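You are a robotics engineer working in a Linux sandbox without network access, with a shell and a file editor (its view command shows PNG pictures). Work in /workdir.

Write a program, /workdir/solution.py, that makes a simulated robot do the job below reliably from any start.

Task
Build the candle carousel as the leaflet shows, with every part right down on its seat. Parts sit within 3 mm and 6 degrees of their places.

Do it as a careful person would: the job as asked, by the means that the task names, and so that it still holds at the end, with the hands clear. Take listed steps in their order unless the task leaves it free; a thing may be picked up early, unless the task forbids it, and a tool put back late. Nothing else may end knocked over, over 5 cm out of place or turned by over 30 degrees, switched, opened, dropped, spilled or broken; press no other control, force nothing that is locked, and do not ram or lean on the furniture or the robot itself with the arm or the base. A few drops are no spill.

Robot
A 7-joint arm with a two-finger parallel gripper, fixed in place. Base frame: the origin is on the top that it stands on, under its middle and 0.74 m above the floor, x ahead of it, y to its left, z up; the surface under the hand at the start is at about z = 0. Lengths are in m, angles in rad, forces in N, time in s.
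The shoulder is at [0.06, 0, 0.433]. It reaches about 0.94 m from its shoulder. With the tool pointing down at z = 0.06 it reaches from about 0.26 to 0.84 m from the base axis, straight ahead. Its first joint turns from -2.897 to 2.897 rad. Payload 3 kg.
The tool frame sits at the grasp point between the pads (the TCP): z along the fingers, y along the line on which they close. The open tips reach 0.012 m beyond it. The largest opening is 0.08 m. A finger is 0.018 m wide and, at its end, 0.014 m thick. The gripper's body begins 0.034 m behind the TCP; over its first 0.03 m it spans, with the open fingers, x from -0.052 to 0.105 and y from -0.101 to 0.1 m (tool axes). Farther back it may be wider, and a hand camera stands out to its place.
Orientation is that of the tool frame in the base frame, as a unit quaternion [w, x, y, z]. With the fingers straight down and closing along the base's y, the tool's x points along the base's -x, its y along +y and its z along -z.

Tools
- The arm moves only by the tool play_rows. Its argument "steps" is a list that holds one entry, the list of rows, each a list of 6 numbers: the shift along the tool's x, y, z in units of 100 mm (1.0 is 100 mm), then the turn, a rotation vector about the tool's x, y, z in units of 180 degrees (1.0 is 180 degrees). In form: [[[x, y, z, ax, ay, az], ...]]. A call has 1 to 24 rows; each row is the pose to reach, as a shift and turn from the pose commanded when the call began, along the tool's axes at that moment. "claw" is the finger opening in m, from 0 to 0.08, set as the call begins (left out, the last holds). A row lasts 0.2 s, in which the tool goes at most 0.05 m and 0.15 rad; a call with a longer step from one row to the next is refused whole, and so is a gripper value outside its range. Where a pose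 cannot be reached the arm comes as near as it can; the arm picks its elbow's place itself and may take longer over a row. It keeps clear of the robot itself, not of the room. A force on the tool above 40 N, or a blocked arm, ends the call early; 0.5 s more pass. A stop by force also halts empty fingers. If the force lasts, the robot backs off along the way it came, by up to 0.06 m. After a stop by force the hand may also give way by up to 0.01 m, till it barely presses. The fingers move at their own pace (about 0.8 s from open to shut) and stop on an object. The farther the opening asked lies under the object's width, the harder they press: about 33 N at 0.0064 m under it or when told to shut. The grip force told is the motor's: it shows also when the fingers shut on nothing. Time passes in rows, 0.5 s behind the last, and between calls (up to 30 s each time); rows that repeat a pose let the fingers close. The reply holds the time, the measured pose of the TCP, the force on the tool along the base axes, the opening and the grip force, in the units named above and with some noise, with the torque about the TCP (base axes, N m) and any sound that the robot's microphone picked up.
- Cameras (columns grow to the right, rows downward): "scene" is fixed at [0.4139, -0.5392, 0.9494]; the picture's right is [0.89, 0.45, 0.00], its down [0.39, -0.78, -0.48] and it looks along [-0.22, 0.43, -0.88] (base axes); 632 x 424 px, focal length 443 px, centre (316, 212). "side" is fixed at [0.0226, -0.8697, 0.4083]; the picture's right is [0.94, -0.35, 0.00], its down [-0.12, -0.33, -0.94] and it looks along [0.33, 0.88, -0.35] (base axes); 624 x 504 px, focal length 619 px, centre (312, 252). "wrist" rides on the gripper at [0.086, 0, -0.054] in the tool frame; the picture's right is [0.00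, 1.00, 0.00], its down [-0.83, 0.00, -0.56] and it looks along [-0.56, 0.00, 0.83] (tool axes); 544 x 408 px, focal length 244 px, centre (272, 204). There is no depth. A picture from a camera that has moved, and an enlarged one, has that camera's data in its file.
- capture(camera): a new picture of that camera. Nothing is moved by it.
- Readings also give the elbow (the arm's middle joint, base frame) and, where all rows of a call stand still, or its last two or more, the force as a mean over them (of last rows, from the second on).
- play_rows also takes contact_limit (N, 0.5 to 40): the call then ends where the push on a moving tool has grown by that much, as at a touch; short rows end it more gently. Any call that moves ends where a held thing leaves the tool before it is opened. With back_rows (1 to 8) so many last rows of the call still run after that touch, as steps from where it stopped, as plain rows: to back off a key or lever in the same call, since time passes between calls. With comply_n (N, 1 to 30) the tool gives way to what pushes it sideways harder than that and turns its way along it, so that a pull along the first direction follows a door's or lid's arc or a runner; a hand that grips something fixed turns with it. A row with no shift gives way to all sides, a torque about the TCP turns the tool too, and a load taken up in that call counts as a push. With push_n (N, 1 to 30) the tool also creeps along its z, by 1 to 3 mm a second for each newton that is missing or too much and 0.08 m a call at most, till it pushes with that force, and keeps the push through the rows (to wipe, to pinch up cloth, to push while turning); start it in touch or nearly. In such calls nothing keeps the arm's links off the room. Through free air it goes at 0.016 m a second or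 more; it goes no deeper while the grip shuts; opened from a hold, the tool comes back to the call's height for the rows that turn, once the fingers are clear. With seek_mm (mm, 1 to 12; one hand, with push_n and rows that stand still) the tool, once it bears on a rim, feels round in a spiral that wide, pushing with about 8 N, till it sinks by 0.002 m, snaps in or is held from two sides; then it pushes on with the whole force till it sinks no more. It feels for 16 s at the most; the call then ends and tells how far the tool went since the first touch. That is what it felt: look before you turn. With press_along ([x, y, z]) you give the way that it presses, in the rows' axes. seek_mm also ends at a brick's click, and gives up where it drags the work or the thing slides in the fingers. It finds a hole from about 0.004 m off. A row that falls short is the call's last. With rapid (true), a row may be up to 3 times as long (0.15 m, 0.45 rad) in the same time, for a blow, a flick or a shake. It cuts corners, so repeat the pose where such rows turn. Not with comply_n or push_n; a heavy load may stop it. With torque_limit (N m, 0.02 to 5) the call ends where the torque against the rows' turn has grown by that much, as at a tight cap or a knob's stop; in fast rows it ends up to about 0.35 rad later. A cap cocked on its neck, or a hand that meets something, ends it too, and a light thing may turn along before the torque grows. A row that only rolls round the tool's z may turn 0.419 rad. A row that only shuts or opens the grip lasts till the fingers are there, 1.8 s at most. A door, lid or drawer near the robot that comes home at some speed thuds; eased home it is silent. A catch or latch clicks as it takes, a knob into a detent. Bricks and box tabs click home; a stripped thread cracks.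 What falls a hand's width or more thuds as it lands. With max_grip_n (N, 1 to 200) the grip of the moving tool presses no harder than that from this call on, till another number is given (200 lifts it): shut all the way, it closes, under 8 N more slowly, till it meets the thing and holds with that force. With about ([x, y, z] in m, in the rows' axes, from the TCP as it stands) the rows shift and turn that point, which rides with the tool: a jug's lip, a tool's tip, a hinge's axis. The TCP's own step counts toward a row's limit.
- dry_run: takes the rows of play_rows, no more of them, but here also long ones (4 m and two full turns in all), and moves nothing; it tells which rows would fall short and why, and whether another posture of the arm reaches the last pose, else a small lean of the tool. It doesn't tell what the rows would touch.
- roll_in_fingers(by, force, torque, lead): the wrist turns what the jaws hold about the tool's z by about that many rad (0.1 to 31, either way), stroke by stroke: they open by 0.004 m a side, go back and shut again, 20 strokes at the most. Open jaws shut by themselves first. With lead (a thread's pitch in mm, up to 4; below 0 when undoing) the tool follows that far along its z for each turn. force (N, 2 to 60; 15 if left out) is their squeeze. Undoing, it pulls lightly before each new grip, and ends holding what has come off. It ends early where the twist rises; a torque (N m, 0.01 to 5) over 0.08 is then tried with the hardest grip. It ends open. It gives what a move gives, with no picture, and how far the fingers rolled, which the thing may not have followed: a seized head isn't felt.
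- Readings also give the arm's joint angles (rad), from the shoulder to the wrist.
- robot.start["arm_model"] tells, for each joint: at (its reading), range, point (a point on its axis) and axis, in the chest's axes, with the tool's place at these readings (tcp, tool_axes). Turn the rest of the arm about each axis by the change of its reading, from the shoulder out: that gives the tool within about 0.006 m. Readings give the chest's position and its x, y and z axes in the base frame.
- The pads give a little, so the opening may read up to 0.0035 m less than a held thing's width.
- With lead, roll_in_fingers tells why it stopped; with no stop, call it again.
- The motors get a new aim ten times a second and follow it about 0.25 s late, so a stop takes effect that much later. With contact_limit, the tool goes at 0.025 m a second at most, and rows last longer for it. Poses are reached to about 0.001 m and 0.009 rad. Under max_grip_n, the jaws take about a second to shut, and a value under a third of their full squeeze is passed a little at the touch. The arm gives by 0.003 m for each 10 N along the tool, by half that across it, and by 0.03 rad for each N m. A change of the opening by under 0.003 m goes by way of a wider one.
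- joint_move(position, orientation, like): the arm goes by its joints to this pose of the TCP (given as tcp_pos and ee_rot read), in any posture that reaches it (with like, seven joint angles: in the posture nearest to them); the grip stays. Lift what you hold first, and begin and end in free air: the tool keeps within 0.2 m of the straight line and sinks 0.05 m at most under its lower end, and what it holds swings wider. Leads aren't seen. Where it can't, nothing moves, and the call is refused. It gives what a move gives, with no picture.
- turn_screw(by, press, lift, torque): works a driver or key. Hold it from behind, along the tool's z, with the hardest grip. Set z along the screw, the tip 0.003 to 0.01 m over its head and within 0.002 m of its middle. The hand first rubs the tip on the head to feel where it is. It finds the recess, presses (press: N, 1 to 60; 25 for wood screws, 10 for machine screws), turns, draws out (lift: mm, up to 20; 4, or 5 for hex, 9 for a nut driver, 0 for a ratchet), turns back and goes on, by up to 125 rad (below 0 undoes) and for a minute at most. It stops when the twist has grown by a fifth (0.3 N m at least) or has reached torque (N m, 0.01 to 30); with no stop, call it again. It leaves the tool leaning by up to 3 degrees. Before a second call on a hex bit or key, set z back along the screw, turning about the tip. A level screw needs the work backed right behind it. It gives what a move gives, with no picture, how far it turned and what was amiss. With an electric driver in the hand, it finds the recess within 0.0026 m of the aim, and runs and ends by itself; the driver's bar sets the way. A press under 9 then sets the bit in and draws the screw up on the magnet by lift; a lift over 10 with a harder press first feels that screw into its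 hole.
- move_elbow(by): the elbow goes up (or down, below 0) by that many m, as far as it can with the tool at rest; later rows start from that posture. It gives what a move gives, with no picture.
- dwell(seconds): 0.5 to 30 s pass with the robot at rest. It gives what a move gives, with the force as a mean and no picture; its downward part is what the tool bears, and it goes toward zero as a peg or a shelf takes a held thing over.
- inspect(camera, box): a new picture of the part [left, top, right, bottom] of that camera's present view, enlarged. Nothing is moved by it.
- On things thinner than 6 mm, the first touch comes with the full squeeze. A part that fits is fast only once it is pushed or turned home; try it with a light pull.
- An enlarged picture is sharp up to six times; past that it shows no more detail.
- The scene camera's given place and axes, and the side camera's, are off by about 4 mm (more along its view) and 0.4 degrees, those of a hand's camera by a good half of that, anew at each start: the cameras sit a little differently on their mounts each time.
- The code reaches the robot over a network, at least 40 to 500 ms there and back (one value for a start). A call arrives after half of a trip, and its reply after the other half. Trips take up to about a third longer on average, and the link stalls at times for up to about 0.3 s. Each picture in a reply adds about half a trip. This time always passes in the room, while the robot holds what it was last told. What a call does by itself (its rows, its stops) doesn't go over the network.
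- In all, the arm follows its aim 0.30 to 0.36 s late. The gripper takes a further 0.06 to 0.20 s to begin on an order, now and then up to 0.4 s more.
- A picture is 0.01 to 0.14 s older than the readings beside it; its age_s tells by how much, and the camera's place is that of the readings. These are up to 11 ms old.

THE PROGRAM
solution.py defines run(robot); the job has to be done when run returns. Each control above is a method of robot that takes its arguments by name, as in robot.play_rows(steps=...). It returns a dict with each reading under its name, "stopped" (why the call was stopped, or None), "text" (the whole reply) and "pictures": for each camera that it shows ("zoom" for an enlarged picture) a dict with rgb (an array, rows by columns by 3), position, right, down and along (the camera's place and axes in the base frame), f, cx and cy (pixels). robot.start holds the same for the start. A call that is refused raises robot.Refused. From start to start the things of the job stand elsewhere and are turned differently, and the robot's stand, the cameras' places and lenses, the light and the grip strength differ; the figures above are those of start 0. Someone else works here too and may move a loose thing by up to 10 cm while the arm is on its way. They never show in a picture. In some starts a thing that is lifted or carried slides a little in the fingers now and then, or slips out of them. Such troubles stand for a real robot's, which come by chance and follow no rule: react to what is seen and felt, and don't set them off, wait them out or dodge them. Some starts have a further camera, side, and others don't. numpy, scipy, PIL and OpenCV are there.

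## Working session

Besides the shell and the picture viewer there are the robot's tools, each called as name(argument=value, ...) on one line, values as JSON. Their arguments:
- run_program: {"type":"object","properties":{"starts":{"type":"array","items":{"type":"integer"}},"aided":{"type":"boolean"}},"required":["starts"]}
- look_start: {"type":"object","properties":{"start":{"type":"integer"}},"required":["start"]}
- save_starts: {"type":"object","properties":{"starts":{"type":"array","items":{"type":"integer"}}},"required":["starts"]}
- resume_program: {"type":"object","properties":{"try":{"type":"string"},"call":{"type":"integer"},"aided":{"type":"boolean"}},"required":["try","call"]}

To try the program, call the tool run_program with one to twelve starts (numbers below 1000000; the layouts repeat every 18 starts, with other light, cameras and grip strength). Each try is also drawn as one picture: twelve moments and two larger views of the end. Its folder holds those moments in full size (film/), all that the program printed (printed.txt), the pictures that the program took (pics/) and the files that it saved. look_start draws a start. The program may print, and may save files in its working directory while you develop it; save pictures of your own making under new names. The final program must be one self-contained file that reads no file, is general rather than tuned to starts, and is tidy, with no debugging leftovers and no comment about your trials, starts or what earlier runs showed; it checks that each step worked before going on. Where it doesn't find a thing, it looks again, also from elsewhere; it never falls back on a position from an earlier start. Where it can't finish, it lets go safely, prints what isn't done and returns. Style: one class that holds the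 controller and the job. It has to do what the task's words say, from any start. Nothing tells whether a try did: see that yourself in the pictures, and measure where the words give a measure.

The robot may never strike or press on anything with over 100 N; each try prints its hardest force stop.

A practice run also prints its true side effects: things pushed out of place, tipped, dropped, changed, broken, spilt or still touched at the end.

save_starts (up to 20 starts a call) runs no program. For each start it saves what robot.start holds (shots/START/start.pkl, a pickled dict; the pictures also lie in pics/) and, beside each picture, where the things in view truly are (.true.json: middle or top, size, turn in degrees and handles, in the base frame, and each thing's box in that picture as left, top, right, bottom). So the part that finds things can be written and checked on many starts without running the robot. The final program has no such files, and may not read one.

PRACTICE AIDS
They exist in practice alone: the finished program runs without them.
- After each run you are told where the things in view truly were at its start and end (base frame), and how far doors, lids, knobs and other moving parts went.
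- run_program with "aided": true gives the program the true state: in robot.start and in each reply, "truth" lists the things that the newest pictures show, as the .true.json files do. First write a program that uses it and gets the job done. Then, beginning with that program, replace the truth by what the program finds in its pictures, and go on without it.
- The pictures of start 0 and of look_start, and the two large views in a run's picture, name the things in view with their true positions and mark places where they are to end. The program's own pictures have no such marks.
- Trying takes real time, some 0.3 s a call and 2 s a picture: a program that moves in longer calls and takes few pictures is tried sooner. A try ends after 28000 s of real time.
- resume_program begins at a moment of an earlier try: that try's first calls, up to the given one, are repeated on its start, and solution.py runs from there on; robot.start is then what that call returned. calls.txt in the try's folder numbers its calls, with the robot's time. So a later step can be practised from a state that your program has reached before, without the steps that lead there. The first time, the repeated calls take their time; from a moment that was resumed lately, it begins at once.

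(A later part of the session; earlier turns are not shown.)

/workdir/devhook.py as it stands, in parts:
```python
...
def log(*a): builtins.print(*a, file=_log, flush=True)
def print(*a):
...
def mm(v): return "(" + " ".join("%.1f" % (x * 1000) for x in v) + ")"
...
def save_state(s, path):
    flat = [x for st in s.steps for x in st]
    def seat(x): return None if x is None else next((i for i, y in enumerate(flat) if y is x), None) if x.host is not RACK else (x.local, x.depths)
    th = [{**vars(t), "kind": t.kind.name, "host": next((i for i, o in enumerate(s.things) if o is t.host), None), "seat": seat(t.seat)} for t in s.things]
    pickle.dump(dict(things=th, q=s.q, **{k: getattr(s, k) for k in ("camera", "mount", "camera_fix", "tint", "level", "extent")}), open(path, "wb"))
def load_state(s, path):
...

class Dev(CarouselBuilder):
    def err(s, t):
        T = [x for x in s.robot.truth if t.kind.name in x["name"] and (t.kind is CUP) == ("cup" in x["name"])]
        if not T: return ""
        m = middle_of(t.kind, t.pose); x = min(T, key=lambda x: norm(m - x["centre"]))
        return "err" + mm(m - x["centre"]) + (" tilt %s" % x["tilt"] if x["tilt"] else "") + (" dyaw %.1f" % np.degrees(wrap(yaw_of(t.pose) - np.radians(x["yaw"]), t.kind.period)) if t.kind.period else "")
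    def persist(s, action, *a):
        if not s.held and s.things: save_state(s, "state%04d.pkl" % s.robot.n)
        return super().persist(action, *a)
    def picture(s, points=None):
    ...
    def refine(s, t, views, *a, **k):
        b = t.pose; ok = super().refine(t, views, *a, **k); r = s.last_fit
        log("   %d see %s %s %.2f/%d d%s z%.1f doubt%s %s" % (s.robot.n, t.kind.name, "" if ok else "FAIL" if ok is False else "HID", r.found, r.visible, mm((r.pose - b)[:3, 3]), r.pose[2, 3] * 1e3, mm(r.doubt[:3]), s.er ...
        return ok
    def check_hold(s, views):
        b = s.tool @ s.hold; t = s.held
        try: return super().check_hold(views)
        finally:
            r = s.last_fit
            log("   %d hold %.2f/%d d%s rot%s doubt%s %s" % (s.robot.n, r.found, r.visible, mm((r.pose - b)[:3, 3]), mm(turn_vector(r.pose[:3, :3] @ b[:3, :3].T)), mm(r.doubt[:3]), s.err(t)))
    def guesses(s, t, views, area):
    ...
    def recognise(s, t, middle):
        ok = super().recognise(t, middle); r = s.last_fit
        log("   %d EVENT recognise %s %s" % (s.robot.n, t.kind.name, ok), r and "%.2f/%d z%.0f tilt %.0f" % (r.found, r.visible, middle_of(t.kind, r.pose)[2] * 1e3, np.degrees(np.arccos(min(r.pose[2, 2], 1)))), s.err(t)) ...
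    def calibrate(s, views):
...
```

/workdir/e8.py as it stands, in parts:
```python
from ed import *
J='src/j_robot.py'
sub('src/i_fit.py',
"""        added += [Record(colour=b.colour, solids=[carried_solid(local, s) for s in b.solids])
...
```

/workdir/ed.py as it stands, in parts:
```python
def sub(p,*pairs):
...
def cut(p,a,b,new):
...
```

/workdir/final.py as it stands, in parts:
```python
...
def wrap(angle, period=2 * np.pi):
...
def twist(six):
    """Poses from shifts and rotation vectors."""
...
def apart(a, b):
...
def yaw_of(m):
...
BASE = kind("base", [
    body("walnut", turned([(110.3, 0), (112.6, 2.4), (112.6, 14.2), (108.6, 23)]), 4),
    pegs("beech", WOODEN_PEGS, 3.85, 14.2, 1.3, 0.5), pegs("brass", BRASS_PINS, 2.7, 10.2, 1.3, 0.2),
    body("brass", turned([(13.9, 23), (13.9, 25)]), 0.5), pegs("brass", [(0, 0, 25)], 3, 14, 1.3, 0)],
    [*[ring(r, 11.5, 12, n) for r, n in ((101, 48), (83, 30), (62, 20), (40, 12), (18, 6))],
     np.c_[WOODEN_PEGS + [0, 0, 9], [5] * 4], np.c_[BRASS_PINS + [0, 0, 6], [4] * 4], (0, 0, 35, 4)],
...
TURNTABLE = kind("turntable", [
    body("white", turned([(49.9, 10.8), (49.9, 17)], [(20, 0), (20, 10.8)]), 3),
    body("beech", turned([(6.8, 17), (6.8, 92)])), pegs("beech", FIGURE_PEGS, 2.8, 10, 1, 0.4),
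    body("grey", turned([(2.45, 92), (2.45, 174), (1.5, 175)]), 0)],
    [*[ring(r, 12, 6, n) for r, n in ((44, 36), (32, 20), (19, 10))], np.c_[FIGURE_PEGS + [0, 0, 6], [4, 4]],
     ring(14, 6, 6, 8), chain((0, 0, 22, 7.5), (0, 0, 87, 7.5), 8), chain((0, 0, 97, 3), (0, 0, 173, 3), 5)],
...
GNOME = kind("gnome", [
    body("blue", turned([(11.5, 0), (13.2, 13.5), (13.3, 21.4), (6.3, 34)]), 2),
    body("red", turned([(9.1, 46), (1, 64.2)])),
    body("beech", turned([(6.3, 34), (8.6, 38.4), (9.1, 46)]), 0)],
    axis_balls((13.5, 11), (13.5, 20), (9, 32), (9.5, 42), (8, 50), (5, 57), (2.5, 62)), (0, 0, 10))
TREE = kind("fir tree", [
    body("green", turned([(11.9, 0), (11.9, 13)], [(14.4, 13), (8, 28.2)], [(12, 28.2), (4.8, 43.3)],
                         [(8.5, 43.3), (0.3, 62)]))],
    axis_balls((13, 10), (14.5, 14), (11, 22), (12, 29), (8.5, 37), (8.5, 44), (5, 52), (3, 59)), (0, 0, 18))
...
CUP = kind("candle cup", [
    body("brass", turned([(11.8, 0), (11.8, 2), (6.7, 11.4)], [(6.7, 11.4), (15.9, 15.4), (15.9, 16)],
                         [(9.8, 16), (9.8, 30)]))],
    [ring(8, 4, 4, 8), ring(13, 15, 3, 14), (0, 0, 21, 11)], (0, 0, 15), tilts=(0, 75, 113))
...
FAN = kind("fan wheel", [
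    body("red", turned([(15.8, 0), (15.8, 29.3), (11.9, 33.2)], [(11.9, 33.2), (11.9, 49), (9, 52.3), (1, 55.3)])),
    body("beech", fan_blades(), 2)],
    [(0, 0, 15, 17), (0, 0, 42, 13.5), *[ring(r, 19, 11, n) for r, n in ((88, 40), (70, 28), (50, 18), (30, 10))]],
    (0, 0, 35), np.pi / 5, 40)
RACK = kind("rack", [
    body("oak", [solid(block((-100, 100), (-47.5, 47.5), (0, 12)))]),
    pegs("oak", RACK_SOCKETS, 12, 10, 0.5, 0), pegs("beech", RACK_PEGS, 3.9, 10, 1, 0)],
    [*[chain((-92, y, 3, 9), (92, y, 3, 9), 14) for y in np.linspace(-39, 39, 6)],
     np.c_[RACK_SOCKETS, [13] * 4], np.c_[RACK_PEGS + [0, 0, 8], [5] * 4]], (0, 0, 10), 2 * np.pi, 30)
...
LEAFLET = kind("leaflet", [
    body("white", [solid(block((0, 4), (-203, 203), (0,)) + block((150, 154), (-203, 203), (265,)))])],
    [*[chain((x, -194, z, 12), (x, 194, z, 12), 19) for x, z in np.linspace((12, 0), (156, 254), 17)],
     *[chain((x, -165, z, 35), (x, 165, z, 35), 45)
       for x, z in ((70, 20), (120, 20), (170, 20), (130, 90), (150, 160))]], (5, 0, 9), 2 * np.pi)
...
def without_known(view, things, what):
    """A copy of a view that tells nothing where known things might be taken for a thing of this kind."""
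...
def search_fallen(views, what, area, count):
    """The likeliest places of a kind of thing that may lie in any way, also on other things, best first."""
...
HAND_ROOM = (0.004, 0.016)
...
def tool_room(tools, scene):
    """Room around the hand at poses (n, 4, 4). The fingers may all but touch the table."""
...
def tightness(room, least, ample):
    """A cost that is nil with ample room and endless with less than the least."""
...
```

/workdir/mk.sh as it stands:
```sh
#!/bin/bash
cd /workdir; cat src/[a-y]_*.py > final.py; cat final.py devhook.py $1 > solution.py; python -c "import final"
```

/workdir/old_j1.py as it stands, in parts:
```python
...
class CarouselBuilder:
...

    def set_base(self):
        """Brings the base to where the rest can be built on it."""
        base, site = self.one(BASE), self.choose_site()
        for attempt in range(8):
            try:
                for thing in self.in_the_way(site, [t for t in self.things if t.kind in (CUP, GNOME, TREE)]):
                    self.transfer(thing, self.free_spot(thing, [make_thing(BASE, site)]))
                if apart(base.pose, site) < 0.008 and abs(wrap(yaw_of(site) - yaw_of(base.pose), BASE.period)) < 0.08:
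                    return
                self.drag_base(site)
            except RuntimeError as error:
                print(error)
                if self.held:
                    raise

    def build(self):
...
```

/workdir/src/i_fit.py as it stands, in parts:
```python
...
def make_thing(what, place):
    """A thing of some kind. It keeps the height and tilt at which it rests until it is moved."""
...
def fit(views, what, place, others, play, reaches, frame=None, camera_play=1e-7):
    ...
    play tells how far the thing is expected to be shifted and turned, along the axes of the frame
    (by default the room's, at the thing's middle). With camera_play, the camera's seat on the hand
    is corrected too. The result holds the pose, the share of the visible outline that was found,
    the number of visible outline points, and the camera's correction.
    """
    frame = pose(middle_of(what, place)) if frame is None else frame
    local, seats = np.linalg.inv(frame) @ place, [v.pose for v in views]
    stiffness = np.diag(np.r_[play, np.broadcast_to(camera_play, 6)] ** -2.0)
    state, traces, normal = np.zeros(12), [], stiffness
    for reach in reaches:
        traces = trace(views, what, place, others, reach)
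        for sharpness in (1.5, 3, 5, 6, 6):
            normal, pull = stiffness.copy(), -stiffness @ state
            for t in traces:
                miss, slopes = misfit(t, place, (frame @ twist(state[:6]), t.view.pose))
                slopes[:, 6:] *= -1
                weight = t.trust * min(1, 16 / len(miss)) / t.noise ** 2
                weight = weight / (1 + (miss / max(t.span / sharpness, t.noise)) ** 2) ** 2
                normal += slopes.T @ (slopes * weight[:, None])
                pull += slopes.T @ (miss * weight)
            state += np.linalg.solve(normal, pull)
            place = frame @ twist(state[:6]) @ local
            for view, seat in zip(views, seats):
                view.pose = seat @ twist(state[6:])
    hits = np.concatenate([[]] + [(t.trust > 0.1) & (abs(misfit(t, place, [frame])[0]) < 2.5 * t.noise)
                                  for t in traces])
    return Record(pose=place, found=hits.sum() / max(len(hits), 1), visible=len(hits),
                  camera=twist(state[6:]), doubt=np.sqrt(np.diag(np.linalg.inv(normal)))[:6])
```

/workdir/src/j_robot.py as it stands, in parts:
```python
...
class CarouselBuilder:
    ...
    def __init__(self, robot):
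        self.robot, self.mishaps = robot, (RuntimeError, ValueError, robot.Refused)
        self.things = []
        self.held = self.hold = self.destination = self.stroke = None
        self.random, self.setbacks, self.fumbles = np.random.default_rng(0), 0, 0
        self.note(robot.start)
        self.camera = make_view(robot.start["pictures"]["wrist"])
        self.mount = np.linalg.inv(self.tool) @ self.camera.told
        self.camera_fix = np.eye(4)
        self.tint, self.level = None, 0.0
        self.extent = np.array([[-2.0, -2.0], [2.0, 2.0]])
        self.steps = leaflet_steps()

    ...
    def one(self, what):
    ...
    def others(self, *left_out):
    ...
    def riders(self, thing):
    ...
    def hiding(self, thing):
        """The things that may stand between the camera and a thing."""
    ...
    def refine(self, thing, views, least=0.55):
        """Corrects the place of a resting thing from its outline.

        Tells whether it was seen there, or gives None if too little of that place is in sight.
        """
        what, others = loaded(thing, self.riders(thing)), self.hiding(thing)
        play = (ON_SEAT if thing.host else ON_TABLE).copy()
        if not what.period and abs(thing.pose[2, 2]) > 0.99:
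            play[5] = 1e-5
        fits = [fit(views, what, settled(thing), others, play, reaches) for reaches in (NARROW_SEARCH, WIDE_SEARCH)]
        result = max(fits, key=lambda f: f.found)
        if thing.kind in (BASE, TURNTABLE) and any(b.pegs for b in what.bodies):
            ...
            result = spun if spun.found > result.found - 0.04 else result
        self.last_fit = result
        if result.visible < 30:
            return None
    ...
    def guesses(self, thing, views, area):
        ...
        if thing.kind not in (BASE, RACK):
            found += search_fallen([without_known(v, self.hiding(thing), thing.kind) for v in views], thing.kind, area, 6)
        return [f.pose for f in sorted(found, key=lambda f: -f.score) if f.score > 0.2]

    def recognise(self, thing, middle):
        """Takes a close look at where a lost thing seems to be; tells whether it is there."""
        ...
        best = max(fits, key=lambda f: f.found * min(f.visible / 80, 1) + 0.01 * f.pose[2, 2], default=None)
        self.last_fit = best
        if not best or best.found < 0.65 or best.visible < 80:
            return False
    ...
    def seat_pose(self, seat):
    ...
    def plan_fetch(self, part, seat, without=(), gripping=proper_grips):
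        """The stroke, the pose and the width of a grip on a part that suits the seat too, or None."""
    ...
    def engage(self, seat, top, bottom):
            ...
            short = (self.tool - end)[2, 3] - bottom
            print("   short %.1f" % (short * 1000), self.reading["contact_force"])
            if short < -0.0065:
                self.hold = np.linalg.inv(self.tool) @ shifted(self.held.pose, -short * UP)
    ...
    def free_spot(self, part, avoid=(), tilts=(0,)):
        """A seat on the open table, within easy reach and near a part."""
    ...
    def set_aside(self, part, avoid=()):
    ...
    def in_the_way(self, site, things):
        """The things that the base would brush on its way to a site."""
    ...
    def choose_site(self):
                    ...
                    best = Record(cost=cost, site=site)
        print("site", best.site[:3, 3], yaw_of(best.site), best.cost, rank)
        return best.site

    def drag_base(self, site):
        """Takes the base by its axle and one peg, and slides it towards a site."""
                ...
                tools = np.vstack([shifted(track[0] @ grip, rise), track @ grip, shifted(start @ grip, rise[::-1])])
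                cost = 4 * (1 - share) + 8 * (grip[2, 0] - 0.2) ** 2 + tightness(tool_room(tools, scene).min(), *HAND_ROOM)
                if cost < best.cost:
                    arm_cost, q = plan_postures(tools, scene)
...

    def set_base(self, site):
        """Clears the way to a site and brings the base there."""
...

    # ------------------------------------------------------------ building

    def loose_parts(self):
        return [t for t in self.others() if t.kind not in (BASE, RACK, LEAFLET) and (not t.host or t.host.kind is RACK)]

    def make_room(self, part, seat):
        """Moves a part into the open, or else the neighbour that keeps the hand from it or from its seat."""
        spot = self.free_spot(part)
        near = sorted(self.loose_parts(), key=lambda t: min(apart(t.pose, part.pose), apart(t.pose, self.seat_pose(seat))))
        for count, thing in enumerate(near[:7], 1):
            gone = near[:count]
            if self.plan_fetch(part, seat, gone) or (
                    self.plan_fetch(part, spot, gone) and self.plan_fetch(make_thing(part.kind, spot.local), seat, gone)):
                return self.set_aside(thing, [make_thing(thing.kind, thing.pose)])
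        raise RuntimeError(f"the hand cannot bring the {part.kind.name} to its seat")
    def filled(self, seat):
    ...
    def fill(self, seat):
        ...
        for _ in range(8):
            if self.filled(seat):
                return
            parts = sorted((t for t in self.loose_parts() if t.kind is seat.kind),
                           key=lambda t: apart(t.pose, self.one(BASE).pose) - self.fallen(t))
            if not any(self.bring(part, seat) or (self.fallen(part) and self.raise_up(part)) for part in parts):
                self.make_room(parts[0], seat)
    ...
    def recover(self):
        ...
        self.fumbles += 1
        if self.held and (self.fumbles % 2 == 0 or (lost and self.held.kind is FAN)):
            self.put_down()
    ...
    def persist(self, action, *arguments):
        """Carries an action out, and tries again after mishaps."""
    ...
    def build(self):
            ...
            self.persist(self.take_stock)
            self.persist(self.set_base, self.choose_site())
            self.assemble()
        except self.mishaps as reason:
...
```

```bash
cd /workdir && grep -E "EVENT recognise" runs/*/log.txt | grep True | sed -E 's/runs\///; s/\/log.txt: +/ /; s/ EVENT recognise//; s/ err.*//; s/True [0-9.]+\/[0-9]+//' | tr '\n' ';'; echo; for d in runs/019_* runs/020_*; do echo -n "${d:5}:$(grep -c 'REACH base' $d/log.txt) "; done; cat fake.py | head -50
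```

```text
019_start10 66 turntable  z88 tilt 0;019_start13 263 candle cup  z16 tilt 1;019_start14 327 candle cup  z16 tilt 114;019_start14 492 fan wheel  z28 tilt 0 ;019_start2 55 base  z21 tilt 0;019_start3 96 base  z21 tilt 0;019_start4 607 candle  z9 tilt 90;019_start7 284 fan wheel  z27 tilt 0 ;019_start8 58 candle cup  z16 tilt 0;020_start16 275 candle cup  z16 tilt 1;020_start36 55 base  z21 tilt 0;020_start37 94 turntable  z88 tilt 0;020_start38 227 top cross  z6 tilt 0 ;020_start38 295 fan wheel  z27 tilt 0 ;020_start53 71 turntable  z90 tilt 13;
019_start10:1 019_start11:1 019_start12:1 019_start13:1 019_start14:1 019_start2:2 019_start3:2 019_start4:4 019_start6:1 019_start7:1 019_start8:1 019_start9:1 020_start15:1 020_start16:1 020_start36:2 020_start37:3 020_start38:1 020_start39:1 020_start40:1 020_start41:1 020_start42:1 020_start43:1 020_start44:1 020_start53:1 from dev import *
import sys,traceback
W=pickle.load(open('worlds.pkl','rb'))
class Fake:
    class Refused(Exception): pass
    def __init__(s,i):
        s.start=S(i); s.q=np.array(s.start['joint angles']); s.gap=0.08; s.n=0; s.w=0; s.path=0
    def rep(s):
        T=link_poses(s.q)[4]; s.n+=1
        return {'tcp_pos':T[:3,3],'ee_rot':np.roll(Rotation.from_matrix(T[:3,:3]).as_quat(),1),'joint angles':s.q,'finger_gap':s.gap,'stopped':None,'contact_force':[0,0,0]}
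    def play_rows(s,steps,claw=None,**k):
        T=link_poses(s.q)[4]; R=np.array(steps[0]); assert len(R)<=24
        D=np.diff(np.vstack([np.zeros(6),R]),axis=0); assert norm(D[:,:3]).max()<=0.5 and norm(D[:,3:]).max()*np.pi<=0.15
        for r in R:
            G=T@pose(r[:3]/10,turn(r[3:]*np.pi))
            if 'contact_limit' in k and s.b.held and G[2,3]<s.b.stroke.end[2,3]-0.002: return {**s.rep(),'stopped':'contact'}
            s.q=follow(s.q[None],G)[0]
        if joint_room(s.q).min()<0: builtins.print('LIMIT',end=' ')
        if claw is not None: s.gap=max(claw,s.w)
        return s.rep()
    def joint_move(s,position,orientation,like): s.path+=abs(s.q-like).max(); s.q=np.array(like); s.w=s.w if s.b.held else 0; return s.rep()
    def dwell(s,seconds): return s.rep()
import builtins
import dev
def print(*a):
    if 'short' not in a[0] and 'built' not in a[0] and 'drag' not in a[0]: builtins.print('[',*a,']',end=' ')
dev.print=print
class FB(CarouselBuilder):
    def picture(s,*a): s.robot.n+=1; return None
    def refine(s,*a,**k): return True
    def check_hold(s,*a): return True
    def adopt(s,st,*a): s.last_stroke=st; super().adopt(st,*a)
    def check_neighbours(s,*a): pass
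    def take_stock(s):
        s.extent=s.w['area']; s.things=[make_thing(KINDS[k],T) for k,T in s.w['things']]; rack=s.one(RACK)
        for seat in seats(PILLAR, RACK, RACK_PEGS, 12) + seats(CANDLE, RACK, RACK_SOCKETS, 10):
            s.things.append(make_thing(seat.kind, rack.pose @ seat.local)); s.things[-1].host, s.things[-1].seat = rack, seat
        s.slide(shifted(s.tool, UP * max(0.42 - s.tool[2, 3], 0)), step=0.04, claw=0.08)
        s.look_around(middle_of(BASE,s.one(BASE).pose),0.22)
    def reach_for(s,t,st,op):
        builtins.print('%s:%.1f'%(t.kind.name.split()[-1][:3],st.cost),end=' ')
        super().reach_for(t,st,op); s.robot.w=0.075 if t.kind is BASE else min(op-0.015,0.016) if t.kind in (PILLAR,CANDLE) else op-0.015
    def place(s,seat):
        p=s.robot.path; super().place(seat); st=s.last_stroke
        builtins.print('>%.1f/%.0f%s'%(st.cost,np.degrees(np.arctan2(st.end[2, 0], -st.end[2, 2])),'(L%.0f)'%(s.robot.path-p) if s.robot.path-p>5 else ''),end=' ')
    def travel(s,goal):
        t0=time.time(); q=s.q
        try: super().travel(goal)
        except RuntimeError: pickle.dump((q,goal,s.scene(),s.hold if s.held else None),open('route_%d.pkl'%s.i,'wb')); raise
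        if time.time()-t0>3: builtins.print('(T%.0f)'%(time.time()-t0),end=' ')
```

```bash
cd /workdir && cat > e9.py <<'EOF'
from ed import *
J='src/j_robot.py'
sub(J,
"        self.last_fit = result\n","",
"        self.last_fit = best\n","",
"""            print("   short %.1f" % (short * 1000), self.reading["contact_force"])\n""","",
"""        print("site", best.site[:3, 3], yaw_of(best.site), best.cost, rank)\n""","",
"self.held = self.hold = self.destination = self.stroke = None","self.held = self.hold = self.destination = self.stroke = self.site = None",
"""            found += search_fallen([without_known(v, self.hiding(thing), thing.kind) for v in views], thing.kind, area, 6)
""","""            plain = [without_known(view, self.hiding(thing), thing.kind) for view in views]
            found += search_fallen(plain, thing.kind, area, 6)
""",
"""                cost = 4 * (1 - share) + 8 * (grip[2, 0] - 0.2) ** 2 + tightness(tool_room(tools, scene).min(), *HAND_ROOM)
""","""                cost = (4 * (1 - share) + 8 * (grip[2, 0] - 0.2) ** 2
                        + tightness(tool_room(tools, scene).min(), *HAND_ROOM))
""",
"""        return [t for t in self.others() if t.kind not in (BASE, RACK, LEAFLET) and (not t.host or t.host.kind is RACK)]
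""","""        return [t for t in self.others()
                if t.kind not in (BASE, RACK, LEAFLET) and (not t.host or t.host.kind is RACK)]
""",
"""        spot = self.free_spot(part)
        near = sorted(self.loose_parts(), key=lambda t: min(apart(t.pose, part.pose), apart(t.pose, self.seat_pose(seat))))
""","""        spot, ends = self.free_spot(part), np.array([part.pose, self.seat_pose(seat)])
        near = sorted(self.loose_parts(), key=lambda t: apart(t.pose, ends).min())
""",
"""            if self.plan_fetch(part, seat, gone) or (
                    self.plan_fetch(part, spot, gone) and self.plan_fetch(make_thing(part.kind, spot.local), seat, gone)):
""","""            if self.plan_fetch(part, seat, gone) or (self.plan_fetch(part, spot, gone) and
                                                     self.plan_fetch(make_thing(part.kind, spot.local), seat, gone)):
""",
"""            if self.filled(seat):
                return
""","""            if self.filled(seat):
                return
            if not self.riders(self.one(BASE)):
                self.set_base()
""",
"(lost and self.held.kind is FAN)","(lost and self.held.kind in (FAN, TURNTABLE))",
"            self.persist(self.set_base, self.choose_site())\n","")
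cut(J,"    def set_base(self, site):","    # ------------------------------------------------------------ building",
'''    def set_base(self):
        """Clears the way to a good site and brings the base there, unless it still stands where it was set."""
        base = self.one(BASE)
        if self.site is not None and apart(base.pose, self.site) < 0.02:
            return
        site = self.choose_site()
        for _ in range(4):
            if apart(base.pose, site) < 0.008 and abs(wrap(yaw_of(site) - yaw_of(base.pose), BASE.period)) < 0.08:
                break
            for thing in self.in_the_way(site, [t for t in self.things if t.kind in (CUP, GNOME, TREE)]):
                self.set_aside(thing, [make_thing(BASE, site)])
            self.drag_base(site)
        self.site = base.pose

''')
sub('src/i_fit.py',
"    state, traces, normal = np.zeros(12), [], stiffness\n","    state, traces = np.zeros(12), []\n",
"""    return Record(pose=place, found=hits.sum() / max(len(hits), 1), visible=len(hits),
                  camera=twist(state[6:]), doubt=np.sqrt(np.diag(np.linalg.inv(normal)))[:6])""",
"""    return Record(pose=place, found=hits.sum() / max(len(hits), 1), visible=len(hits), camera=twist(state[6:]))""")
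sub('devhook.py',
"class Dev(CarouselBuilder):\n",'''_fit = fit; FITS = []
def fit(*a, **k):
    r = _fit(*a, **k); FITS.append(r); return r
def chosen(t): return next((r for r in FITS if r.pose is t.pose), None) or max(FITS, key=lambda r: r.found, default=None)

class Dev(CarouselBuilder):
    def slide(s, *a, **k):
        ok = super().slide(*a, **k)
        if k.get("step") == 0.002: log("##    short %.1f" % ((s.tool - s.stroke.end)[2, 3] * 1e3), k["contact_limit"], s.reading["contact_force"])
        return ok
    def choose_site(s):
        r = super().choose_site(); log("## site", r[:3, 3], yaw_of(r)); return r
''',
"b = t.pose; ok = super().refine(t, views, *a, **k); r = s.last_fit","b = t.pose; FITS.clear(); ok = super().refine(t, views, *a, **k); r = chosen(t)",
"z%.1f doubt%s %s","z%.1f %s"," mm(r.doubt[:3]),","",
"b = s.tool @ s.hold; t = s.held","b = s.tool @ s.hold; t = s.held; FITS.clear()",
"            r = s.last_fit\n","            r = chosen(t)\n","rot%s doubt%s %s","rot%s %s",
"ok = super().recognise(t, middle); r = s.last_fit","FITS.clear(); ok = super().recognise(t, middle); r = chosen(t)",
'"tint", "level", "extent")','"tint", "level", "extent", "site")')
EOF
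python e9.py && ./mk.sh && awk 'length>120{print FILENAME":"FNR": "length}' src/*.py; grep -n "print(" final.py; ./fk.sh
```

```text
1881:                print(f"Trying again: {mishap}.")
1928:            print(f"Giving up: {reason}.")
1932:        print(f"Not done: {missing}." if missing else "The carousel is built.")
0 calls 407 t 9
1 cro:3.8 (T4) calls 442 t 14
2 >2.3/-10 calls 400 t 9
3 calls 444 t 12
4 calls 409 t 11
5 calls 444 t 12
6 calls 424 t 11
7 >2.5/20 calls 404 t 8
8 >2.1/20 calls 446 t 15
9 gno:3.9 calls 427 t 10
10 calls 403 t 11
11 calls 438 t 12
12 >2.8/20 >2.8/-10 calls 423 t 10
13 >0.2/-18(L5) cup:3.5 >2.5/55 calls 401 t 7
14 >2.9/-10 calls 405 t 11
15 >2.8/20 >2.9/-10 calls 424 t 12
16 >2.0/20 >2.0/-18 calls 406 t 11
17 cup:2.7 calls 405 t 7
```

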